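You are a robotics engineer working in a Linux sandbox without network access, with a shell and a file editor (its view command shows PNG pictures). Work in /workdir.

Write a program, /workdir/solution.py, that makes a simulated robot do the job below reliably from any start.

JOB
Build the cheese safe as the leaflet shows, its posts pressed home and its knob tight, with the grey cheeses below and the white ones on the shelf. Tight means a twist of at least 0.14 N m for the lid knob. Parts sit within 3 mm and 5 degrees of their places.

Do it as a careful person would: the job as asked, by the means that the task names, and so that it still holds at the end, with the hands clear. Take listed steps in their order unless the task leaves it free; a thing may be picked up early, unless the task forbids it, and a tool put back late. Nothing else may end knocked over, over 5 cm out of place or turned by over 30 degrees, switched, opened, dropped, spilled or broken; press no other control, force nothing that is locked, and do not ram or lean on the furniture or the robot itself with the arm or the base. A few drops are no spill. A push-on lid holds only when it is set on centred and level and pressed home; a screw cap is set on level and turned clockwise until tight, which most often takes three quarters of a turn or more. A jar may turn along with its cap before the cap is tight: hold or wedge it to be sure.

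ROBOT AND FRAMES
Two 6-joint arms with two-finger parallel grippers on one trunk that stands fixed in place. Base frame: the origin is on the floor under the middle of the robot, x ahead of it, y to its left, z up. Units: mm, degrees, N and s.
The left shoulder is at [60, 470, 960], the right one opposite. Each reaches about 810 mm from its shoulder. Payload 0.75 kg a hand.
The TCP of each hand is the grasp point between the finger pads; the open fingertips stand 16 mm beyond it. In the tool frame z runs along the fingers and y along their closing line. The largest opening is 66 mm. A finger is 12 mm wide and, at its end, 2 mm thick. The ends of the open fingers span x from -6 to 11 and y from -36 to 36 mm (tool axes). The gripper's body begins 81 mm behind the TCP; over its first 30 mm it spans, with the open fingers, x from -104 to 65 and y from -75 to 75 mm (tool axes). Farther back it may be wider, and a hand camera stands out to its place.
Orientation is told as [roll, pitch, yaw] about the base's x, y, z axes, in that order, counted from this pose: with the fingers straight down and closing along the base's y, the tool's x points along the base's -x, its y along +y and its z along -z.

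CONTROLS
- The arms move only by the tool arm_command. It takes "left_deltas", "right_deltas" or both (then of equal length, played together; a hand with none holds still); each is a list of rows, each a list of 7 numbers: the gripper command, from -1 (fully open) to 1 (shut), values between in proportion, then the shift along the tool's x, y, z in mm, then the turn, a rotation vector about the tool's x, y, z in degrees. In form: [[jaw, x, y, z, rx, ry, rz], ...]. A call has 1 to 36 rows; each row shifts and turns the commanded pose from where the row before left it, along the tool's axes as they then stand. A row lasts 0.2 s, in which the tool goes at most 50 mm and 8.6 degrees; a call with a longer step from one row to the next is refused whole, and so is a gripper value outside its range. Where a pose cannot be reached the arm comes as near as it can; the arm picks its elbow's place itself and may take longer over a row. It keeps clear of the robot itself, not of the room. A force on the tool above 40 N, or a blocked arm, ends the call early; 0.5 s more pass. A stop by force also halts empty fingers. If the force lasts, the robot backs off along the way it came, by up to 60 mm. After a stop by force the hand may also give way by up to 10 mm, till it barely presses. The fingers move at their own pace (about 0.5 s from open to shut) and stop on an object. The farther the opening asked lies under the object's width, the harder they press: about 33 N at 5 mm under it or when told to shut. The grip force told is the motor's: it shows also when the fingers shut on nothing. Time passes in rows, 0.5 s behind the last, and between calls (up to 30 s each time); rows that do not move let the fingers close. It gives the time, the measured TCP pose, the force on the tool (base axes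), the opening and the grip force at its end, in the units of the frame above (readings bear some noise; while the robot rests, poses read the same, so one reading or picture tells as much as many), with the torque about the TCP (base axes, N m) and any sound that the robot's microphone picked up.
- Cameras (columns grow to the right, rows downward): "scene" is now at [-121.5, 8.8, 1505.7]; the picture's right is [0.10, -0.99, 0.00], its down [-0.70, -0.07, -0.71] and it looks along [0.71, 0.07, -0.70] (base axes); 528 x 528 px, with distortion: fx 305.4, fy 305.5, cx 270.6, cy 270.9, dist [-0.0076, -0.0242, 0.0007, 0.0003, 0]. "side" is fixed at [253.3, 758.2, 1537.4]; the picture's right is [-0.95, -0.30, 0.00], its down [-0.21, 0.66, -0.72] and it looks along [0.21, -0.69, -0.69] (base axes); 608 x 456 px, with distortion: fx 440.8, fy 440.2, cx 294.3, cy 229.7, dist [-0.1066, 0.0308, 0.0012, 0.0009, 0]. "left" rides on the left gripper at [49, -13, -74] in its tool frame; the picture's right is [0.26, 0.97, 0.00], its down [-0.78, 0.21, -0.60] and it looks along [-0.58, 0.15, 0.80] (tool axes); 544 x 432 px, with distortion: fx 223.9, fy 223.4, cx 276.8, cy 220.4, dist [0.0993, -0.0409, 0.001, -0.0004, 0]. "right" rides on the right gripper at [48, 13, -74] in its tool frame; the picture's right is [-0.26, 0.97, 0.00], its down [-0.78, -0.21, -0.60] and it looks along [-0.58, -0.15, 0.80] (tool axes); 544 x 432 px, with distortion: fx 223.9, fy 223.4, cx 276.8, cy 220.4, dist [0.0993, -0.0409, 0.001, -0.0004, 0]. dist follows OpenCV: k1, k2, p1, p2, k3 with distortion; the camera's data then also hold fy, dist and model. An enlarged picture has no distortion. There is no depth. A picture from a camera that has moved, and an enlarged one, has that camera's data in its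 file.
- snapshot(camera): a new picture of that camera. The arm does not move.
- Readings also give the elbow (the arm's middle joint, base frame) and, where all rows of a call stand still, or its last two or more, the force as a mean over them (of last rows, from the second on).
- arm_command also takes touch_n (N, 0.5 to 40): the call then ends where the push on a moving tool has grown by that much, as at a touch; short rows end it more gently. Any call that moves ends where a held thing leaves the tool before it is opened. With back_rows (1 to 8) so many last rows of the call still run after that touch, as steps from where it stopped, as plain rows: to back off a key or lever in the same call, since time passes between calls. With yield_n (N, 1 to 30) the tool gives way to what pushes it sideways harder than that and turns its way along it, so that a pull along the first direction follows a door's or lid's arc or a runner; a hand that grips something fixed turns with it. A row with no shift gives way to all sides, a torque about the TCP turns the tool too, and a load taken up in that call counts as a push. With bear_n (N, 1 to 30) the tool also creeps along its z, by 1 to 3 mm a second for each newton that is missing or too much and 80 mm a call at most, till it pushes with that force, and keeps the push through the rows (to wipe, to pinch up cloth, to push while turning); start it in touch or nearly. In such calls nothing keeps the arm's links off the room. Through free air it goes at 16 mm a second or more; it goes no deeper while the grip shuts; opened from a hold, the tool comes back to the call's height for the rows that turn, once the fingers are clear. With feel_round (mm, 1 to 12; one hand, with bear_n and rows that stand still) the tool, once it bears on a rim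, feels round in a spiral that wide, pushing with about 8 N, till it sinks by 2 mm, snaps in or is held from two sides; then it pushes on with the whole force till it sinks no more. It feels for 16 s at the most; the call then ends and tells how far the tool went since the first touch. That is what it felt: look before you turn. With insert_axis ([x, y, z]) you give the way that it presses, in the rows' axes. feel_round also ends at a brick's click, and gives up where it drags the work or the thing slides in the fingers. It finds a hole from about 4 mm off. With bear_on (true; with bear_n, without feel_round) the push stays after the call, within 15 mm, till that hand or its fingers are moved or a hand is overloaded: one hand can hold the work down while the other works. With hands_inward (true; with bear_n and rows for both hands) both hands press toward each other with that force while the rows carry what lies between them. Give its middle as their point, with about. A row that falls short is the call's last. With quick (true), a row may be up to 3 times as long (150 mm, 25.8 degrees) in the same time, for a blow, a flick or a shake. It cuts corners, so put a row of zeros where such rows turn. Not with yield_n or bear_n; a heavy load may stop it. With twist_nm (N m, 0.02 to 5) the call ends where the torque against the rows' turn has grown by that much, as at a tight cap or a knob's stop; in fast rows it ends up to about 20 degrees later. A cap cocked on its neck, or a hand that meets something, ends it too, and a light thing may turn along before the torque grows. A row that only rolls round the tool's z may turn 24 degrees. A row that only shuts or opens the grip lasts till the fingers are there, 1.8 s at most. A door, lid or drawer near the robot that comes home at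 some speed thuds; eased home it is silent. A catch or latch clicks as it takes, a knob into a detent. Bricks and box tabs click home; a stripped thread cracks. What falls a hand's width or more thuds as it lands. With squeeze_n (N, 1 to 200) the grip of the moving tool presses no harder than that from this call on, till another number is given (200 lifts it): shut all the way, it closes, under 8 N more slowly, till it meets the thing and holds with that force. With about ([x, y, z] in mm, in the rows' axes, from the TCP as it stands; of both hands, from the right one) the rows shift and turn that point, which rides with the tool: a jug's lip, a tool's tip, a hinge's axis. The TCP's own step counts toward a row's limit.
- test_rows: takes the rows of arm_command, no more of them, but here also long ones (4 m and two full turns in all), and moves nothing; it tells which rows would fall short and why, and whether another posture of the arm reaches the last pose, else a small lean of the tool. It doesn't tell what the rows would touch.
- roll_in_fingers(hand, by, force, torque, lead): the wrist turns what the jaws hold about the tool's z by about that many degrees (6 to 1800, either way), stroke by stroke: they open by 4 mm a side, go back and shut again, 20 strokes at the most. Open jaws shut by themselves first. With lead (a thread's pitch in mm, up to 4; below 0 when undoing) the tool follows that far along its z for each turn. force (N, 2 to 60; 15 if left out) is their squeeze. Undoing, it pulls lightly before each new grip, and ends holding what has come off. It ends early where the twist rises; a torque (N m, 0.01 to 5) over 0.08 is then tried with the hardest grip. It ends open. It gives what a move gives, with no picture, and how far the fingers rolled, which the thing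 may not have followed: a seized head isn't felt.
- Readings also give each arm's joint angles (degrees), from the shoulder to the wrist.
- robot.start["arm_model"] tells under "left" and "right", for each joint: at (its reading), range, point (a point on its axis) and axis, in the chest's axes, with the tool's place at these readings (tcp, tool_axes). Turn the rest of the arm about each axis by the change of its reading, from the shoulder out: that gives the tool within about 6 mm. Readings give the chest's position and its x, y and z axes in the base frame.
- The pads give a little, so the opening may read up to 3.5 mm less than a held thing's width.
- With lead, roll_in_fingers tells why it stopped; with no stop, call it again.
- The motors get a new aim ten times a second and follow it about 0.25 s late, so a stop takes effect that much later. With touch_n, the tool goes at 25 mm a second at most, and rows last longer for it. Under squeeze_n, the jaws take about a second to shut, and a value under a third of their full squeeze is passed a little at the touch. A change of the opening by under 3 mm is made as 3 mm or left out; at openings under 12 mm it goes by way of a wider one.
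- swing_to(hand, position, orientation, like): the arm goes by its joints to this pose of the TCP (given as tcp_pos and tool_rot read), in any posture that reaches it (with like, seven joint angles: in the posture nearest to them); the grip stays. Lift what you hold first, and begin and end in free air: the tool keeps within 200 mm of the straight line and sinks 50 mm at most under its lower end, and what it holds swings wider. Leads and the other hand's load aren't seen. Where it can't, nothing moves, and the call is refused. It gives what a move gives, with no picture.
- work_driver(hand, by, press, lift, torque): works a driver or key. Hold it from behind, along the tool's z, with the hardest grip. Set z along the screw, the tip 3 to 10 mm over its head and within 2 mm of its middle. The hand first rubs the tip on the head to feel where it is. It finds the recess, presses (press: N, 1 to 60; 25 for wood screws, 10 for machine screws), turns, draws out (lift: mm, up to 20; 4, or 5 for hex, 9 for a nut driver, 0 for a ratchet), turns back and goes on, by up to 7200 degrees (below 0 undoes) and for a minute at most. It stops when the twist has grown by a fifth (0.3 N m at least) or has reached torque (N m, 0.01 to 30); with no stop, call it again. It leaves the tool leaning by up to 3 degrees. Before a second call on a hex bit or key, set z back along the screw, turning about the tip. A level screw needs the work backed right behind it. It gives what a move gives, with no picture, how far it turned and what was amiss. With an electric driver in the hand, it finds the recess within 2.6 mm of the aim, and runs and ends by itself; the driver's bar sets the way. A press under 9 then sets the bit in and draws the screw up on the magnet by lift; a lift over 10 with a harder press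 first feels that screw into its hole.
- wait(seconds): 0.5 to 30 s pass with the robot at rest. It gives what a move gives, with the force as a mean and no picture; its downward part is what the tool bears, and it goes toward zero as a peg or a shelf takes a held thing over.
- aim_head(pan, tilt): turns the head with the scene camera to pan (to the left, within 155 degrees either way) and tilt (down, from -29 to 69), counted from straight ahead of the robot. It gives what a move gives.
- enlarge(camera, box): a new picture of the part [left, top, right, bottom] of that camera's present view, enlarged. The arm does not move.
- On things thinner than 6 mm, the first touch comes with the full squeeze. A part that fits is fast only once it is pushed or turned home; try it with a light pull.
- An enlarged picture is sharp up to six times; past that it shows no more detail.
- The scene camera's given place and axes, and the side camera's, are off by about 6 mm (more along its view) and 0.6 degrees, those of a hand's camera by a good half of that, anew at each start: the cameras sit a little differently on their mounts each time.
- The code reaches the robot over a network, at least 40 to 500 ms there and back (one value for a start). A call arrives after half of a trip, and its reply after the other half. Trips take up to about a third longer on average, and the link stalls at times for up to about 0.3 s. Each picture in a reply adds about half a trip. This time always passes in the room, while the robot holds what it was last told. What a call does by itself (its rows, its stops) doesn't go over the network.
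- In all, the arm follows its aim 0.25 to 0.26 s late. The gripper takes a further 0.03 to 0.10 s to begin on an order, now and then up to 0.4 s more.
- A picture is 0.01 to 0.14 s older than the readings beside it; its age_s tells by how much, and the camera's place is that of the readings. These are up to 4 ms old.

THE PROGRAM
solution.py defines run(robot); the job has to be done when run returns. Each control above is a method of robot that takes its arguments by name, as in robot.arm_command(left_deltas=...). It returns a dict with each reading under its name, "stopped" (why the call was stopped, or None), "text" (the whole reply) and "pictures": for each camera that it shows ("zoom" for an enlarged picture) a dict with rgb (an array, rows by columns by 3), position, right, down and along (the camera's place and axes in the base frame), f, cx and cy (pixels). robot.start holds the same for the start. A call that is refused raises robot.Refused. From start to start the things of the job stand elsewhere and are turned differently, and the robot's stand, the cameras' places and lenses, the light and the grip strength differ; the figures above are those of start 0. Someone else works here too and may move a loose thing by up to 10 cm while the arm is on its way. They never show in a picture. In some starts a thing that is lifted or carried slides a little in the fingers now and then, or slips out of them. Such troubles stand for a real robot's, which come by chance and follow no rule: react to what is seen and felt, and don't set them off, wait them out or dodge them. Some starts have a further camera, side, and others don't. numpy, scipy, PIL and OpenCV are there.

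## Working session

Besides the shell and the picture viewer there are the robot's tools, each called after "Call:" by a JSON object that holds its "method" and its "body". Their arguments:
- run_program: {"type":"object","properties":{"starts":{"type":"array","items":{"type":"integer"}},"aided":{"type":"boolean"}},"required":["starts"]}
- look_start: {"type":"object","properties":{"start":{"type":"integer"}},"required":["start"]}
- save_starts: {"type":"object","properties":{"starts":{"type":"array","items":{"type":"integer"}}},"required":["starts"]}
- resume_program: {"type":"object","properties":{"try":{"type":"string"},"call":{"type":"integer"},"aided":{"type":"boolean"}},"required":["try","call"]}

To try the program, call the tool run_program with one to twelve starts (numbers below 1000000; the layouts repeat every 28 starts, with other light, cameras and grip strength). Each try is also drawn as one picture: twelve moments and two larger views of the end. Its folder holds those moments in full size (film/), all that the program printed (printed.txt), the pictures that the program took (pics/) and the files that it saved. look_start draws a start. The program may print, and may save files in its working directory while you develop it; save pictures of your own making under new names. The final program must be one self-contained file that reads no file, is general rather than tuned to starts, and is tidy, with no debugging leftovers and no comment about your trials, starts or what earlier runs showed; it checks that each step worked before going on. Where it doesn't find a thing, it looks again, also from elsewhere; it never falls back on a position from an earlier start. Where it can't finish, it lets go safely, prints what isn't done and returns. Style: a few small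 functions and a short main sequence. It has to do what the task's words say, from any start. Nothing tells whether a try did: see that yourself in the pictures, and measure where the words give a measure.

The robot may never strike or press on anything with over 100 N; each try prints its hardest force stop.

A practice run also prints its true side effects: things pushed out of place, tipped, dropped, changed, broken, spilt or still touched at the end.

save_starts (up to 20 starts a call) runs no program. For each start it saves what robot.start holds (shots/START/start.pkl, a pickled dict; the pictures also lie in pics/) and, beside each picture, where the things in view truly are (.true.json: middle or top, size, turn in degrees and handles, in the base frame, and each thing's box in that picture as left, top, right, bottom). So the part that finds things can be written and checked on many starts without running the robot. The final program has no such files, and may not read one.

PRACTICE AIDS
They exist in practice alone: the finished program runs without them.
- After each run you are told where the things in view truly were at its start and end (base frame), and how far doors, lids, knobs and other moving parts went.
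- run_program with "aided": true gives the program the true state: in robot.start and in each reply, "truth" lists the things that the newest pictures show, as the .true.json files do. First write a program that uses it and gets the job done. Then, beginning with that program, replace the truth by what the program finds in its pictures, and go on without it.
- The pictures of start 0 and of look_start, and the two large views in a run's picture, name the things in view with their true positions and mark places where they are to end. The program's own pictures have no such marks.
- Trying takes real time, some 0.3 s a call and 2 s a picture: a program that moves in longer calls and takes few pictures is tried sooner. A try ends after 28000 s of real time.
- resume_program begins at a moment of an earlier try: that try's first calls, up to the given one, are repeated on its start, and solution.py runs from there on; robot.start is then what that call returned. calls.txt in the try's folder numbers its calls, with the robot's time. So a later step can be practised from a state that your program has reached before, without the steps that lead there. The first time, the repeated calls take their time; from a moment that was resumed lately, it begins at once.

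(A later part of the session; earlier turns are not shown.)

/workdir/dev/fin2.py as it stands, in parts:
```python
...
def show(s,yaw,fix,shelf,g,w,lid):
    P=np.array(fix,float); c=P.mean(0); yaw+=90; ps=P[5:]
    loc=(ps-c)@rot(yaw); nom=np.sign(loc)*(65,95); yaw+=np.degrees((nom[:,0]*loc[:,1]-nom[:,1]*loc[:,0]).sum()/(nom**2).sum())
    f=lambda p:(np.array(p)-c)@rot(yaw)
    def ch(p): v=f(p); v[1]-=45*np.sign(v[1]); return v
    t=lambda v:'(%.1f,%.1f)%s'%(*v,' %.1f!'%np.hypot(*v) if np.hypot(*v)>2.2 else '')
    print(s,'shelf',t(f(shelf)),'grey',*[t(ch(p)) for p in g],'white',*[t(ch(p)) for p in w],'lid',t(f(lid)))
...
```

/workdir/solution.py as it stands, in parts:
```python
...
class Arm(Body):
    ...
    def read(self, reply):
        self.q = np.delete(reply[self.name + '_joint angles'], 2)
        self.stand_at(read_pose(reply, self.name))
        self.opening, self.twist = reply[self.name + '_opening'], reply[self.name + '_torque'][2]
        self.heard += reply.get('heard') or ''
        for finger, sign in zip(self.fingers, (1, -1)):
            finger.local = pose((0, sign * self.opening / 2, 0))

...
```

Call:
{"method": "run_program", "body": {"starts": [340,342,343,344,347,348,351,354,357,362]}}

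```text
start 340: the program ran to its end; ended at 1746 s after 1231 calls; force stops 0; side effects: none; picture: runs/045_start340/film.png
truly, at the start (base frame, mm): cheese safe base middle [560.0, 30.0, 805.0], turned -90.0 degrees; end panel middle [596.0, 250.0, 848.0], turned -90.0 degrees; long panel middle [665.0, 280.0, 848.0], turned -90.0 degrees; end panel middle [596.0, -190.0, 848.0], turned -90.0 degrees; long panel middle [665.0, -220.0, 848.0], turned -90.0 degrees; slatted shelf middle [475.0, 395.0, 805.0], turned 0.0 degrees; grey goat cheese middle [535.0, 197.0, 800.0], turned -145.0 degrees; grey goat cheese middle [391.0, 269.0, 800.0], turned -96.0 degrees; white goat cheese middle [422.0, 200.0, 800.0], turned -90.0 degrees; white goat cheese middle [510.0, 285.0, 800.0], turned -90.0 degrees; cheese safe lid middle [485.0, -216.0, 797.0], turned -88.0 degrees; corner post middle [405.0, 120.0, 857.0], turned 180.0 degrees; corner post middle [405.0, 60.0, 857.0], turned 180.0 degrees; corner post middle [405.0, 0.0, 857.0], turned 180.0 degrees; corner post middle [405.0, -60.0, 857.0], turned 180.0 degrees; lid knob middle [566.0, -373.0, 802.0], turned 100.0 degrees
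truly, at the end (base frame, mm): cheese safe base middle [523.0, 39.0, 805.0], turned -83.0 degrees; end panel middle [511.0, 129.0, 890.0], turned 8.0 degrees; long panel middle [587.0, 48.0, 890.0], turned -83.0 degrees; end panel middle [535.0, -51.0, 890.0], turned -173.0 degrees; long panel middle [459.0, 30.0, 890.0], turned -83.0 degrees; slatted shelf middle [523.0, 39.0, 915.0], turned -83.0 degrees; grey goat cheese middle [518.0, 84.0, 842.0], turned -91.0 degrees; grey goat cheese middle [529.0, -6.0, 842.0], turned -80.0 degrees; white goat cheese middle [518.0, 83.0, 915.0], turned -51.0 degrees; white goat cheese middle [529.0, -5.0, 915.0], turned -93.0 degrees; cheese safe lid middle [522.0, 40.0, 961.0], turned -82.0 degrees; corner post middle [576.0, 142.0, 883.0], turned -83.0 degrees; corner post middle [447.0, 125.0, 883.0], turned -173.0 degrees; corner post middle [471.0, -64.0, 883.0], turned 98.0 degrees; corner post middle [600.0, -47.0, 883.0], turned 97.0 degrees; lid knob middle [522.0, 40.0, 983.0], turned -171.0 degrees

start 342: the program ran to its end; ended at 2042 s after 1298 calls; force stops 0; side effects: none; picture: runs/045_start342/film.png
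truly, at the start (base frame, mm): cheese safe base middle [560.0, -20.0, 805.0], turned -90.0 degrees; end panel middle [596.0, 200.0, 848.0], turned -90.0 degrees; long panel middle [665.0, 230.0, 848.0], turned -90.0 degrees; end panel middle [596.0, -240.0, 848.0], turned -90.0 degrees; long panel middle [665.0, -270.0, 848.0], turned -90.0 degrees; slatted shelf middle [475.0, 345.0, 805.0], turned 0.0 degrees; grey goat cheese middle [510.0, 150.0, 800.0], turned -90.0 degrees; grey goat cheese middle [443.0, 237.0, 800.0], turned -90.0 degrees; white goat cheese middle [412.0, 133.0, 800.0], turned 126.0 degrees; white goat cheese middle [510.0, 235.0, 800.0], turned -90.0 degrees; cheese safe lid middle [459.0, -396.0, 797.0], turned -100.0 degrees; corner post middle [405.0, 70.0, 857.0], turned 180.0 degrees; corner post middle [405.0, 10.0, 857.0], turned 180.0 degrees; corner post middle [405.0, -50.0, 857.0], turned 180.0 degrees; corner post middle [405.0, -110.0, 857.0], turned 180.0 degrees; lid knob middle [595.0, -448.0, 802.0], turned 90.0 degrees
truly, at the end (base frame, mm): cheese safe base middle [532.0, -21.0, 805.0], turned -105.0 degrees; end panel middle [556.0, 66.0, 890.0], turned -15.0 degrees; long panel middle [469.0, -4.0, 890.0], turned -105.0 degrees; end panel middle [508.0, -108.0, 890.0], turned 165.0 degrees; long panel middle [595.0, -37.0, 890.0], turned -105.0 degrees; slatted shelf middle [531.0, -21.0, 915.0], turned 75.0 degrees; grey goat cheese middle [544.0, 23.0, 842.0], turned 37.0 degrees; grey goat cheese middle [520.0, -65.0, 842.0], turned -157.0 degrees; white goat cheese middle [521.0, -65.0, 915.0], turned 130.0 degrees; white goat cheese middle [542.0, 22.0, 915.0], turned -114.0 degrees; cheese safe lid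 middle [533.0, -20.0, 961.0], turned -105.0 degrees; corner post middle [620.0, 54.0, 883.0], turned -105.0 degrees; corner post middle [494.0, 88.0, 883.0], turned -105.0 degrees; corner post middle [444.0, -95.0, 883.0], turned 75.0 degrees; corner post middle [569.0, -130.0, 883.0], turned 74.0 degrees; lid knob middle [533.0, -20.0, 983.0], turned -158.0 degrees

start 343: the program ran to its end; ended at 1966 s after 1439 calls; force stops 0; side effects: none; picture: runs/045_start343/film.png
truly, at the start (base frame, mm): cheese safe base middle [560.0, 30.0, 805.0], turned -90.0 degrees; end panel middle [596.0, 250.0, 848.0], turned -90.0 degrees; long panel middle [665.0, 280.0, 848.0], turned -90.0 degrees; end panel middle [596.0, -190.0, 848.0], turned -90.0 degrees; long panel middle [665.0, -220.0, 848.0], turned -90.0 degrees; slatted shelf middle [475.0, 395.0, 805.0], turned 0.0 degrees; grey goat cheese middle [510.0, 200.0, 800.0], turned -90.0 degrees; grey goat cheese middle [452.0, 291.0, 800.0], turned -4.0 degrees; white goat cheese middle [422.0, 200.0, 800.0], turned -90.0 degrees; white goat cheese middle [532.0, 269.0, 800.0], turned 87.0 degrees; cheese safe lid middle [468.0, -265.0, 797.0], turned -90.0 degrees; corner post middle [405.0, 120.0, 857.0], turned -180.0 degrees; corner post middle [405.0, 60.0, 857.0], turned -180.0 degrees; corner post middle [405.0, 0.0, 857.0], turned -180.0 degrees; corner post middle [405.0, -60.0, 857.0], turned -180.0 degrees; lid knob middle [605.0, -345.0, 802.0], turned 180.0 degrees
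truly, at the end (base frame, mm): cheese safe base middle [528.0, 33.0, 805.0], turned -76.0 degrees; end panel middle [506.0, 121.0, 890.0], turned 14.0 degrees; long panel middle [591.0, 48.0, 890.0], turned -76.0 degrees; end panel middle [550.0, -55.0, 890.0], turned -166.0 degrees; long panel middle [464.0, 18.0, 890.0], turned -76.0 degrees; slatted shelf middle [527.0, 31.0, 915.0], turned -76.0 degrees; grey goat cheese middle [516.0, 78.0, 842.0], turned 14.0 degrees; grey goat cheese middle [538.0, -10.0, 842.0], turned -80.0 degrees; white goat cheese middle [539.0, -12.0, 915.0], turned -66.0 degrees; white goat cheese middle [517.0, 75.0, 915.0], turned 81.0 degrees; cheese safe lid middle [529.0, 32.0, 961.0], turned -77.0 degrees; corner post middle [568.0, 141.0, 883.0], turned -76.0 degrees; corner post middle [442.0, 110.0, 883.0], turned -76.0 degrees; corner post middle [487.0, -75.0, 883.0], turned 104.0 degrees; corner post middle [613.0, -44.0, 883.0], turned 103.0 degrees; lid knob middle [529.0, 32.0, 983.0], turned -118.0 degrees

start 344: the program ran to its end; ended at 2279 s after 1350 calls; force stops 0; side effects: none; picture: runs/045_start344/film.png
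truly, at the start (base frame, mm): cheese safe base middle [560.0, 30.0, 805.0], turned -90.0 degrees; end panel middle [596.0, 250.0, 848.0], turned -90.0 degrees; long panel middle [665.0, 280.0, 848.0], turned -90.0 degrees; end panel middle [596.0, -190.0, 848.0], turned -90.0 degrees; long panel middle [665.0, -220.0, 848.0], turned -90.0 degrees; slatted shelf middle [475.0, 395.0, 805.0], turned 0.0 degrees; grey goat cheese middle [543.0, 193.0, 800.0], turned 93.0 degrees; grey goat cheese middle [382.0, 270.0, 800.0], turned 74.0 degrees; white goat cheese middle [422.0, 200.0, 800.0], turned -90.0 degrees; white goat cheese middle [535.0, 292.0, 800.0], turned -109.0 degrees; cheese safe lid middle [468.0, -265.0, 797.0], turned -90.0 degrees; corner post middle [405.0, 120.0, 857.0], turned 180.0 degrees; corner post middle [405.0, 60.0, 857.0], turned 180.0 degrees; corner post middle [405.0, 0.0, 857.0], turned 180.0 degrees; corner post middle [405.0, -60.0, 857.0], turned 180.0 degrees; lid knob middle [605.0, -345.0, 802.0], turned 180.0 degrees
truly, at the end (base frame, mm): cheese safe base middle [526.0, 28.0, 805.0], turned -76.0 degrees; end panel middle [505.0, 117.0, 890.0], turned 14.0 degrees; long panel middle [590.0, 43.0, 890.0], turned -76.0 degrees; end panel middle [548.0, -60.0, 890.0], turned -166.0 degrees; long panel middle [463.0, 13.0, 890.0], turned -76.0 degrees; slatted shelf middle [526.0, 28.0, 915.0], turned -77.0 degrees; grey goat cheese middle [517.0, 72.0, 842.0], turned 114.0 degrees; grey goat cheese middle [537.0, -16.0, 842.0], turned -34.0 degrees; white goat cheese middle [536.0, -15.0, 915.0], turned -68.0 degrees; white goat cheese middle [516.0, 71.0, 915.0], turned -146.0 degrees; cheese safe lid middle [527.0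, 29.0, 961.0], turned -78.0 degrees; corner post middle [567.0, 136.0, 883.0], turned -76.0 degrees; corner post middle [441.0, 105.0, 883.0], turned -167.0 degrees; corner post middle [486.0, -79.0, 883.0], turned 102.0 degrees; corner post middle [612.0, -49.0, 883.0], turned 103.0 degrees; lid knob middle [527.0, 29.0, 983.0], turned -82.0 degrees

start 347: the program ran to its end; ended at 1923 s after 1267 calls; force stops 0; side effects: none; picture: runs/045_start347/film.png
truly, at the start (base frame, mm): cheese safe base middle [560.0, 30.0, 805.0], turned -90.0 degrees; end panel middle [596.0, 250.0, 848.0], turned -90.0 degrees; long panel middle [665.0, 280.0, 848.0], turned -90.0 degrees; end panel middle [596.0, -190.0, 848.0], turned -90.0 degrees; long panel middle [665.0, -220.0, 848.0], turned -90.0 degrees; slatted shelf middle [475.0, 395.0, 805.0], turned 0.0 degrees; grey goat cheese middle [483.0, 200.0, 800.0], turned -15.0 degrees; grey goat cheese middle [422.0, 285.0, 800.0], turned -90.0 degrees; white goat cheese middle [382.0, 197.0, 800.0], turned 31.0 degrees; white goat cheese middle [510.0, 285.0, 800.0], turned -90.0 degrees; cheese safe lid middle [440.0, -295.0, 797.0], turned -95.0 degrees; corner post middle [405.0, 120.0, 857.0], turned 180.0 degrees; corner post middle [405.0, 60.0, 857.0], turned 180.0 degrees; corner post middle [405.0, 0.0, 857.0], turned 180.0 degrees; corner post middle [405.0, -60.0, 857.0], turned 180.0 degrees; lid knob middle [605.0, -345.0, 802.0], turned 180.0 degrees
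truly, at the end (base frame, mm): cheese safe base middle [525.0, 39.0, 805.0], turned -78.0 degrees; end panel middle [507.0, 128.0, 890.0], turned 12.0 degrees; long panel middle [589.0, 51.0, 890.0], turned -78.0 degrees; end panel middle [544.0, -50.0, 890.0], turned -168.0 degrees; long panel middle [462.0, 25.0, 890.0], turned -78.0 degrees; slatted shelf middle [526.0, 39.0, 915.0], turned -78.0 degrees; grey goat cheese middle [516.0, 83.0, 842.0], turned 66.0 degrees; grey goat cheese middle [535.0, -5.0, 842.0], turned 153.0 degrees; white goat cheese middle [534.0, -6.0, 915.0], turned -33.0 degrees; white goat cheese middle [516.0, 82.0, 915.0], turned -171.0 degrees; cheese safe lid middle [528.0, 39.0, 961.0], turned -78.0 degrees; corner post middle [570.0, 145.0, 883.0], turned -78.0 degrees; corner post middle [442.0, 118.0, 883.0], turned -169.0 degrees; corner post middle [481.0, -68.0, 883.0], turned 103.0 degrees; corner post middle [609.0, -41.0, 883.0], turned 102.0 degrees; lid knob middle [528.0, 39.0, 983.0], turned -109.0 degrees

start 348: the program ran to its end; ended at 2259 s after 1251 calls; force stops 0; side effects: none; picture: runs/045_start348/film.png
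truly, at the start (base frame, mm): cheese safe base middle [560.0, 80.0, 805.0], turned -90.0 degrees; end panel middle [596.0, 300.0, 848.0], turned -90.0 degrees; long panel middle [665.0, 330.0, 848.0], turned -90.0 degrees; end panel middle [596.0, -140.0, 848.0], turned -90.0 degrees; long panel middle [665.0, -170.0, 848.0], turned -90.0 degrees; slatted shelf middle [475.0, 445.0, 805.0], turned 0.0 degrees; grey goat cheese middle [509.0, 236.0, 800.0], turned -172.0 degrees; grey goat cheese middle [422.0, 335.0, 800.0], turned -90.0 degrees; white goat cheese middle [390.0, 253.0, 800.0], turned -150.0 degrees; white goat cheese middle [510.0, 335.0, 800.0], turned -90.0 degrees; cheese safe lid middle [465.0, -317.0, 797.0], turned -84.0 degrees; corner post middle [405.0, 170.0, 857.0], turned 180.0 degrees; corner post middle [405.0, 110.0, 857.0], turned 180.0 degrees; corner post middle [405.0, 50.0, 857.0], turned 180.0 degrees; corner post middle [405.0, -10.0, 857.0], turned 180.0 degrees; lid knob middle [603.0, -339.0, 802.0], turned 133.0 degrees
truly, at the end (base frame, mm): cheese safe base middle [518.0, 69.0, 805.0], turned -81.0 degrees; end panel middle [504.0, 159.0, 890.0], turned 9.0 degrees; long panel middle [583.0, 78.0, 890.0], turned -81.0 degrees; end panel middle [532.0, -21.0, 890.0], turned -171.0 degrees; long panel middle [454.0, 58.0, 890.0], turned -81.0 degrees; slatted shelf middle [517.0, 69.0, 915.0], turned -81.0 degrees; grey goat cheese middle [511.0, 113.0, 842.0], turned 143.0 degrees; grey goat cheese middle [526.0, 24.0, 842.0], turned -81.0 degrees; white goat cheese middle [510.0, 114.0, 915.0], turned -103.0 degrees; white goat cheese middle [524.0, 25.0, 915.0], turned -90.0 degrees; cheese safe lid middle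 [517.0, 68.0, 961.0], turned -82.0 degrees; corner post middle [567.0, 173.0, 883.0], turned -82.0 degrees; corner post middle [439.0, 153.0, 883.0], turned -171.0 degrees; corner post middle [468.0, -35.0, 883.0], turned -171.0 degrees; corner post middle [597.0, -15.0, 883.0], turned 99.0 degrees; lid knob middle [517.0, 68.0, 983.0], turned 135.0 degrees

start 351: the program ran to its end; ended at 1829 s after 1308 calls; force stops 0; side effects: none; picture: runs/045_start351/film.png
truly, at the start (base frame, mm): cheese safe base middle [560.0, 30.0, 805.0], turned -90.0 degrees; end panel middle [596.0, 250.0, 848.0], turned -90.0 degrees; long panel middle [665.0, 280.0, 848.0], turned -90.0 degrees; end panel middle [596.0, -190.0, 848.0], turned -90.0 degrees; long panel middle [665.0, -220.0, 848.0], turned -90.0 degrees; slatted shelf middle [475.0, 395.0, 805.0], turned 0.0 degrees; grey goat cheese middle [548.0, 216.0, 800.0], turned 174.0 degrees; grey goat cheese middle [369.0, 289.0, 800.0], turned 9.0 degrees; white goat cheese middle [422.0, 200.0, 800.0], turned -90.0 degrees; white goat cheese middle [510.0, 285.0, 800.0], turned -90.0 degrees; cheese safe lid middle [468.0, -265.0, 797.0], turned -90.0 degrees; corner post middle [405.0, 120.0, 857.0], turned 180.0 degrees; corner post middle [405.0, 60.0, 857.0], turned 180.0 degrees; corner post middle [405.0, 0.0, 857.0], turned 180.0 degrees; corner post middle [405.0, -60.0, 857.0], turned 180.0 degrees; lid knob middle [605.0, -283.0, 802.0], turned 117.0 degrees
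truly, at the end (base frame, mm): cheese safe base middle [519.0, 51.0, 805.0], turned -79.0 degrees; end panel middle [501.0, 140.0, 890.0], turned 11.0 degrees; long panel middle [583.0, 63.0, 890.0], turned -79.0 degrees; end panel middle [537.0, -37.0, 890.0], turned -169.0 degrees; long panel middle [455.0, 38.0, 890.0], turned -79.0 degrees; slatted shelf middle [519.0, 50.0, 915.0], turned -79.0 degrees; grey goat cheese middle [510.0, 95.0, 842.0], turned -125.0 degrees; grey goat cheese middle [528.0, 7.0, 842.0], turned -22.0 degrees; white goat cheese middle [511.0, 95.0, 915.0], turned -77.0 degrees; white goat cheese middle [528.0, 7.0, 915.0], turned -91.0 degrees; cheese safe lid middle [517.0, 53.0, 961.0], turned -79.0 degrees; corner post middle [564.0, 157.0, 883.0], turned -79.0 degrees; corner post middle [437.0, 132.0, 883.0], turned -169.0 degrees; corner post middle [474.0, -55.0, 883.0], turned 102.0 degrees; corner post middle [601.0, -29.0, 883.0], turned 101.0 degrees; lid knob middle [517.0, 53.0, 983.0], turned 125.0 degrees

start 354: the program ran to its end; ended at 1860 s after 1270 calls; force stops 0; side effects: none; picture: runs/045_start354/film.png
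truly, at the start (base frame, mm): cheese safe base middle [560.0, 130.0, 805.0], turned -90.0 degrees; end panel middle [596.0, 350.0, 848.0], turned -90.0 degrees; long panel middle [665.0, 380.0, 848.0], turned -90.0 degrees; end panel middle [596.0, -90.0, 848.0], turned -90.0 degrees; long panel middle [665.0, -120.0, 848.0], turned -90.0 degrees; slatted shelf middle [475.0, 495.0, 805.0], turned 0.0 degrees; grey goat cheese middle [510.0, 300.0, 800.0], turned -90.0 degrees; grey goat cheese middle [381.0, 382.0, 800.0], turned 128.0 degrees; white goat cheese middle [422.0, 300.0, 800.0], turned -90.0 degrees; white goat cheese middle [526.0, 376.0, 800.0], turned 90.0 degrees; cheese safe lid middle [465.0, -271.0, 797.0], turned -91.0 degrees; corner post middle [405.0, 220.0, 857.0], turned 180.0 degrees; corner post middle [405.0, 160.0, 857.0], turned 180.0 degrees; corner post middle [405.0, 100.0, 857.0], turned 180.0 degrees; corner post middle [405.0, 40.0, 857.0], turned 180.0 degrees; lid knob middle [503.0, -109.0, 802.0], turned -172.0 degrees
truly, at the end (base frame, mm): cheese safe base middle [523.0, 107.0, 805.0], turned -92.0 degrees; end panel middle [526.0, 197.0, 890.0], turned -2.0 degrees; long panel middle [588.0, 104.0, 890.0], turned -92.0 degrees; end panel middle [520.0, 16.0, 890.0], turned 178.0 degrees; long panel middle [458.0, 110.0, 890.0], turned -92.0 degrees; slatted shelf middle [523.0, 107.0, 915.0], turned 88.0 degrees; grey goat cheese middle [525.0, 152.0, 842.0], turned 47.0 degrees; grey goat cheese middle [522.0, 62.0, 842.0], turned 136.0 degrees; white goat cheese middle [522.0, 63.0, 915.0], turned -51.0 degrees; white goat cheese middle [525.0, 152.0, 915.0], turned 178.0 degrees; cheese safe lid middle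 [524.0, 106.0, 961.0], turned -93.0 degrees; corner post middle [591.0, 199.0, 883.0], turned -92.0 degrees; corner post middle [584.0, 9.0, 883.0], turned -91.0 degrees; corner post middle [461.0, 204.0, 883.0], turned 178.0 degrees; corner post middle [454.0, 14.0, 883.0], turned 179.0 degrees; lid knob middle [524.0, 106.0, 983.0], turned -131.0 degrees

start 357: the program ran to its end; ended at 1924 s after 1290 calls; force stops 0; side effects: none; picture: runs/045_start357/film.png
truly, at the start (base frame, mm): cheese safe base middle [560.0, 30.0, 805.0], turned -90.0 degrees; end panel middle [596.0, 250.0, 848.0], turned -90.0 degrees; long panel middle [665.0, 280.0, 848.0], turned -90.0 degrees; end panel middle [596.0, -190.0, 848.0], turned -90.0 degrees; long panel middle [665.0, -220.0, 848.0], turned -90.0 degrees; slatted shelf middle [475.0, 395.0, 805.0], turned 0.0 degrees; grey goat cheese middle [531.0, 188.0, 800.0], turned -174.0 degrees; grey goat cheese middle [437.0, 276.0, 800.0], turned 16.0 degrees; white goat cheese middle [422.0, 200.0, 800.0], turned -90.0 degrees; white goat cheese middle [538.0, 272.0, 800.0], turned 1.0 degrees; cheese safe lid middle [468.0, -265.0, 797.0], turned -90.0 degrees; corner post middle [405.0, 120.0, 857.0], turned 180.0 degrees; corner post middle [405.0, 60.0, 857.0], turned 180.0 degrees; corner post middle [405.0, 0.0, 857.0], turned 180.0 degrees; corner post middle [405.0, -60.0, 857.0], turned 180.0 degrees; lid knob middle [615.0, -308.0, 802.0], turned 73.0 degrees
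truly, at the end (base frame, mm): cheese safe base middle [528.0, 26.0, 805.0], turned -74.0 degrees; end panel middle [503.0, 113.0, 890.0], turned 16.0 degrees; long panel middle [591.0, 44.0, 890.0], turned -74.0 degrees; end panel middle [553.0, -61.0, 890.0], turned -164.0 degrees; long panel middle [465.0, 8.0, 890.0], turned -74.0 degrees; slatted shelf middle [528.0, 26.0, 915.0], turned -74.0 degrees; grey goat cheese middle [516.0, 69.0, 842.0], turned -108.0 degrees; grey goat cheese middle [541.0, -17.0, 842.0], turned -10.0 degrees; white goat cheese middle [540.0, -16.0, 915.0], turned -65.0 degrees; white goat cheese middle [516.0, 69.0, 915.0], turned 47.0 degrees; cheese safe lid middle [528.0, 25.0, 961.0], turned -75.0 degrees; corner post middle [563.0, 136.0, 883.0], turned -73.0 degrees; corner post middle [439.0, 99.0, 883.0], turned -73.0 degrees; corner post middle [492.0, -83.0, 883.0], turned 106.0 degrees; corner post middle [617.0, -47.0, 883.0], turned 106.0 degrees; lid knob middle [528.0, 25.0, 983.0], turned 169.0 degrees

start 362: the program ran to its end; ended at 2038 s after 1196 calls; force stops 0; side effects: none; picture: runs/045_start362/film.png
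truly, at the start (base frame, mm): cheese safe base middle [560.0, 30.0, 805.0], turned -90.0 degrees; end panel middle [596.0, 250.0, 848.0], turned -90.0 degrees; long panel middle [665.0, 280.0, 848.0], turned -90.0 degrees; end panel middle [596.0, -190.0, 848.0], turned -90.0 degrees; long panel middle [665.0, -220.0, 848.0], turned -90.0 degrees; slatted shelf middle [475.0, 395.0, 805.0], turned 0.0 degrees; grey goat cheese middle [510.0, 200.0, 800.0], turned -90.0 degrees; grey goat cheese middle [351.0, 272.0, 794.0], turned 148.0 degrees; white goat cheese middle [372.0, 183.0, 800.0], turned 114.0 degrees; white goat cheese middle [520.0, 294.0, 800.0], turned 38.0 degrees; cheese safe lid middle [468.0, -265.0, 797.0], turned -90.0 degrees; corner post middle [405.0, 120.0, 857.0], turned 180.0 degrees; corner post middle [405.0, 60.0, 857.0], turned 180.0 degrees; corner post middle [405.0, 0.0, 857.0], turned 180.0 degrees; corner post middle [405.0, -60.0, 857.0], turned 180.0 degrees; lid knob middle [588.0, -332.0, 802.0], turned -3.0 degrees
truly, at the end (base frame, mm): cheese safe base middle [521.0, 35.0, 805.0], turned -78.0 degrees; end panel middle [502.0, 124.0, 890.0], turned 12.0 degrees; long panel middle [585.0, 48.0, 890.0], turned -78.0 degrees; end panel middle [541.0, -54.0, 890.0], turned -168.0 degrees; long panel middle [457.0, 22.0, 890.0], turned -78.0 degrees; slatted shelf middle [520.0, 35.0, 915.0], turned -78.0 degrees; grey goat cheese middle [512.0, 79.0, 842.0], turned 10.0 degrees; grey goat cheese middle [530.0, -9.0, 842.0], turned -164.0 degrees; white goat cheese middle [530.0, -9.0, 915.0], turned 26.0 degrees; white goat cheese middle [511.0, 80.0, 915.0], turned -2.0 degrees; cheese safe lid middle [523.0,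 34.0, 961.0], turned -78.0 degrees; corner post middle [565.0, 141.0, 883.0], turned -78.0 degrees; corner post middle [438.0, 114.0, 883.0], turned -170.0 degrees; corner post middle [477.0, -71.0, 883.0], turned 102.0 degrees; corner post middle [604.0, -44.0, 883.0], turned 102.0 degrees; lid knob middle [523.0, 34.0, 983.0], turned -27.0 degrees
```

```bash
cd /workdir && cat > dev/fin7.py <<'E'
exec(open('/workdir/dev/fin2.py').read().split("if __name__")[0])
show(340,-83,[(523,39),(511,129),(587,48),(535,-51),(459,30),(576,142),(447,125),(471,-64),(600,-47)],(523,39),[(518,84),(529,-6)],[(518,83),(529,-5)],(522,40))
show(342,-105,[(532,-21),(556,66),(469,-4),(508,-108),(595,-37),(620,54),(494,88),(444,-95),(569,-130)],(531,-21),[(544,23),(520,-65)],[(521,-65),(542,22)],(533,-20))
show(343,-76,[(528,33),(506,121),(591,48),(550,-55),(464,18),(568,141),(442,110),(487,-75),(613,-44)],(527,31),[(516,78),(538,-10)],[(539,-12),(517,75)],(529,32))
show(344,-76,[(526,28),(505,117),(590,43),(548,-60),(463,13),(567,136),(441,105),(486,-79),(612,-49)],(526,28),[(517,72),(537,-16)],[(536,-15),(516,71)],(527,29))
show(347,-78,[(525,39),(507,128),(589,51),(544,-50),(462,25),(570,145),(442,118),(481,-68),(609,-41)],(526,39),[(516,83),(535,-5)],[(534,-6),(516,82)],(528,39))
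show(348,-81,[(518,69),(504,159),(583,78),(532,-21),(454,58),(567,173),(439,153),(468,-35),(597,-15)],(517,69),[(511,113),(526,24)],[(510,114),(524,25)],(517,68))
show(351,-79,[(519,51),(501,140),(583,63),(537,-37),(455,38),(564,157),(437,132),(474,-55),(601,-29)],(519,50),[(510,95),(528,7)],[(511,95),(528,7)],(517,53))
show(354,-92,[(523,107),(526,197),(588,104),(520,16),(458,110),(591,199),(584,9),(461,204),(454,14)],(523,107),[(525,152),(522,62)],[(522,63),(525,152)],(524,106))
show(357,-74,[(528,26),(503,113),(591,44),(553,-61),(465,8),(563,136),(439,99),(492,-83),(617,-47)],(528,26),[(516,69),(541,-17)],[(540,-16),(516,69)],(528,25))
show(362,-78,[(521,35),(502,124),(585,48),(541,-54),(457,22),(565,141),(438,114),(477,-71),(604,-44)],(520,35),[(512,79),(530,-9)],[(530,-9),(511,80)],(523,34))
E
python3 dev/fin7.py; wc -c runs/045_start*/printed.txt | head -11; md5sum solution.py runs/045_start351/solution.py; grep -nE "#|\"\"\"" solution.py | grep -iE "trial|start [0-9]|run [0-9]|earlier|debug|todo"
```

```text
340 shelf (-0.2,0.0) grey (0.6,0.3) (-0.0,-0.4) white (0.4,-0.7) (0.1,0.6) lid (-1.1,1.1)
342 shelf (-0.8,-0.5) grey (0.1,0.4) (0.3,-0.8) white (1.2,-0.5) (-1.6,-1.1) lid (0.9,1.0)
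343 shelf (-1.1,-1.8) grey (-0.7,1.5) (-0.2,0.8) white (0.3,-1.4) (-0.4,-1.7) lid (1.1,-1.3)
344 shelf (-0.5,-0.1) grey (1.2,-0.2) (-0.2,-0.5) white (-0.9,0.7) (-0.0,-1.0) lid (0.7,0.6)
347 shelf (0.6,0.3) grey (-0.1,0.4) (0.4,0.4) white (-0.8,-0.4) (-0.3,-0.5) lid (2.6,-0.1) 2.6!
348 shelf (-1.0,0.4) grey (-0.1,-0.2) (1.0,-0.5) white (-0.9,0.9) (-0.8,0.8) lid (-1.1,-0.6)
351 shelf (-0.2,-1.1) grey (-0.3,-0.2) (0.2,-0.0) white (0.7,-0.4) (0.2,-0.0) lid (-1.6,2.2) 2.8!
354 shelf (0.2,0.3) grey (0.5,0.4) (0.9,0.3) white (0.9,1.3) (0.5,0.4) lid (1.2,-0.6)
357 shelf (0.1,-0.1) grey (0.7,-0.5) (0.5,-0.1) white (-0.2,1.2) (0.7,-0.5) lid (-0.2,-1.1)
362 shelf (-1.1,0.2) grey (0.2,-0.1) (-0.4,0.1) white (-0.4,0.1) (-0.6,1.1) lid (1.6,-1.4)
0 runs/045_start340/printed.txt
0 runs/045_start342/printed.txt
0 runs/045_start343/printed.txt
0 runs/045_start344/printed.txt
0 runs/045_start347/printed.txt
0 runs/045_start348/printed.txt
0 runs/045_start351/printed.txt
0 runs/045_start354/printed.txt
0 runs/045_start357/printed.txt
0 runs/045_start362/printed.txt
0 total
1d60e8df381bda456ea2d1ab4b7d7d3d  solution.py
1d60e8df381bda456ea2d1ab4b7d7d3d  runs/045_start351/solution.py
```

View /workdir/runs/045_start351/film.png

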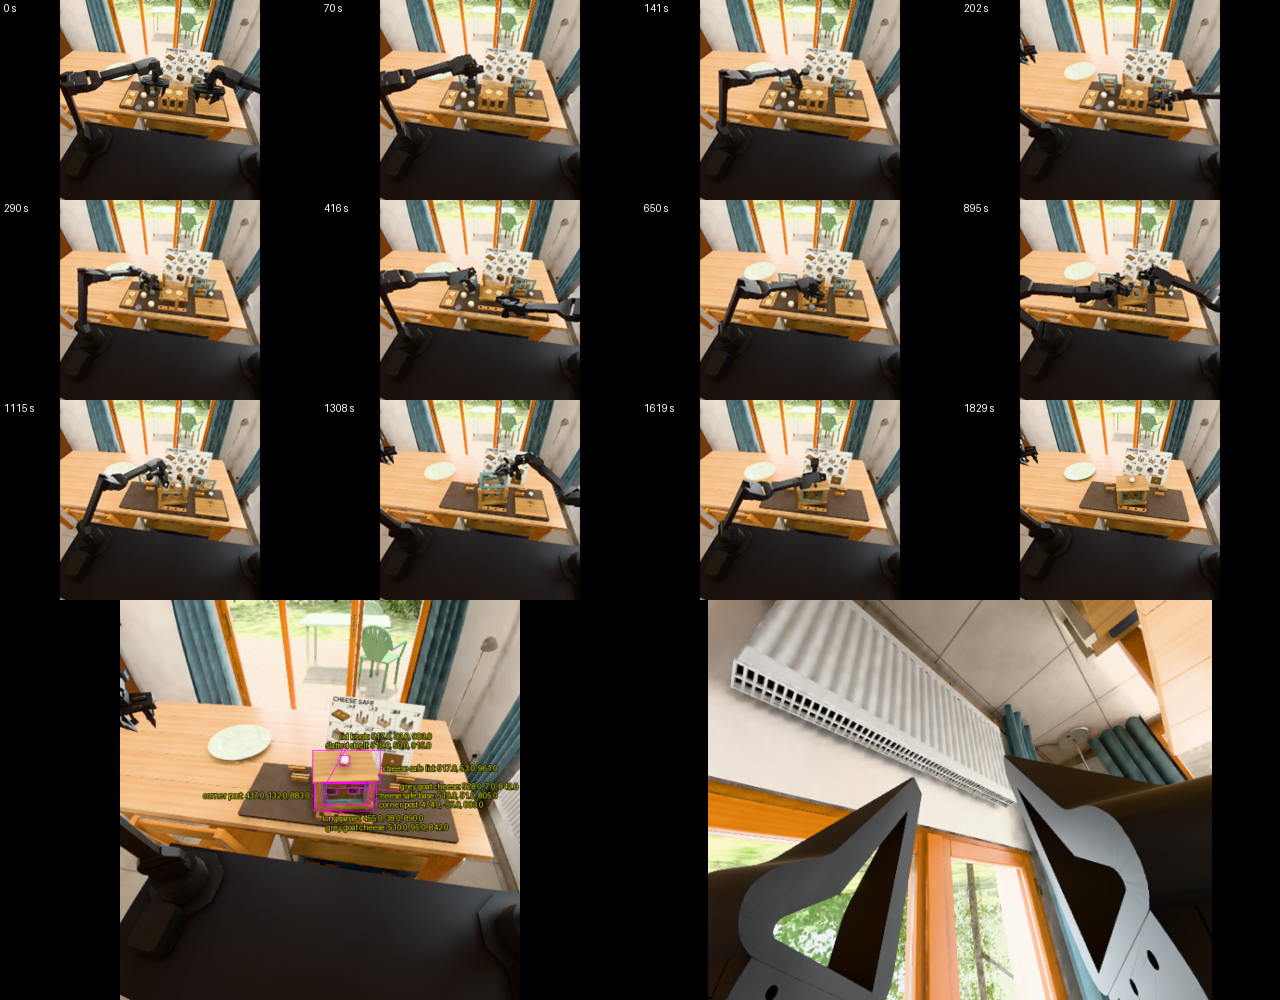

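```bash
cd /workdir && md5sum solution.py old/solution_045.py && python3 -m py_compile solution.py && wc -l solution.py && grep -nE "open\(|imread|imwrite|pickle|np\.load|np\.save|truth" solution.py | head
```

```text
1d60e8df381bda456ea2d1ab4b7d7d3d  solution.py
1d60e8df381bda456ea2d1ab4b7d7d3d  old/solution_045.py
1995 solution.py
```

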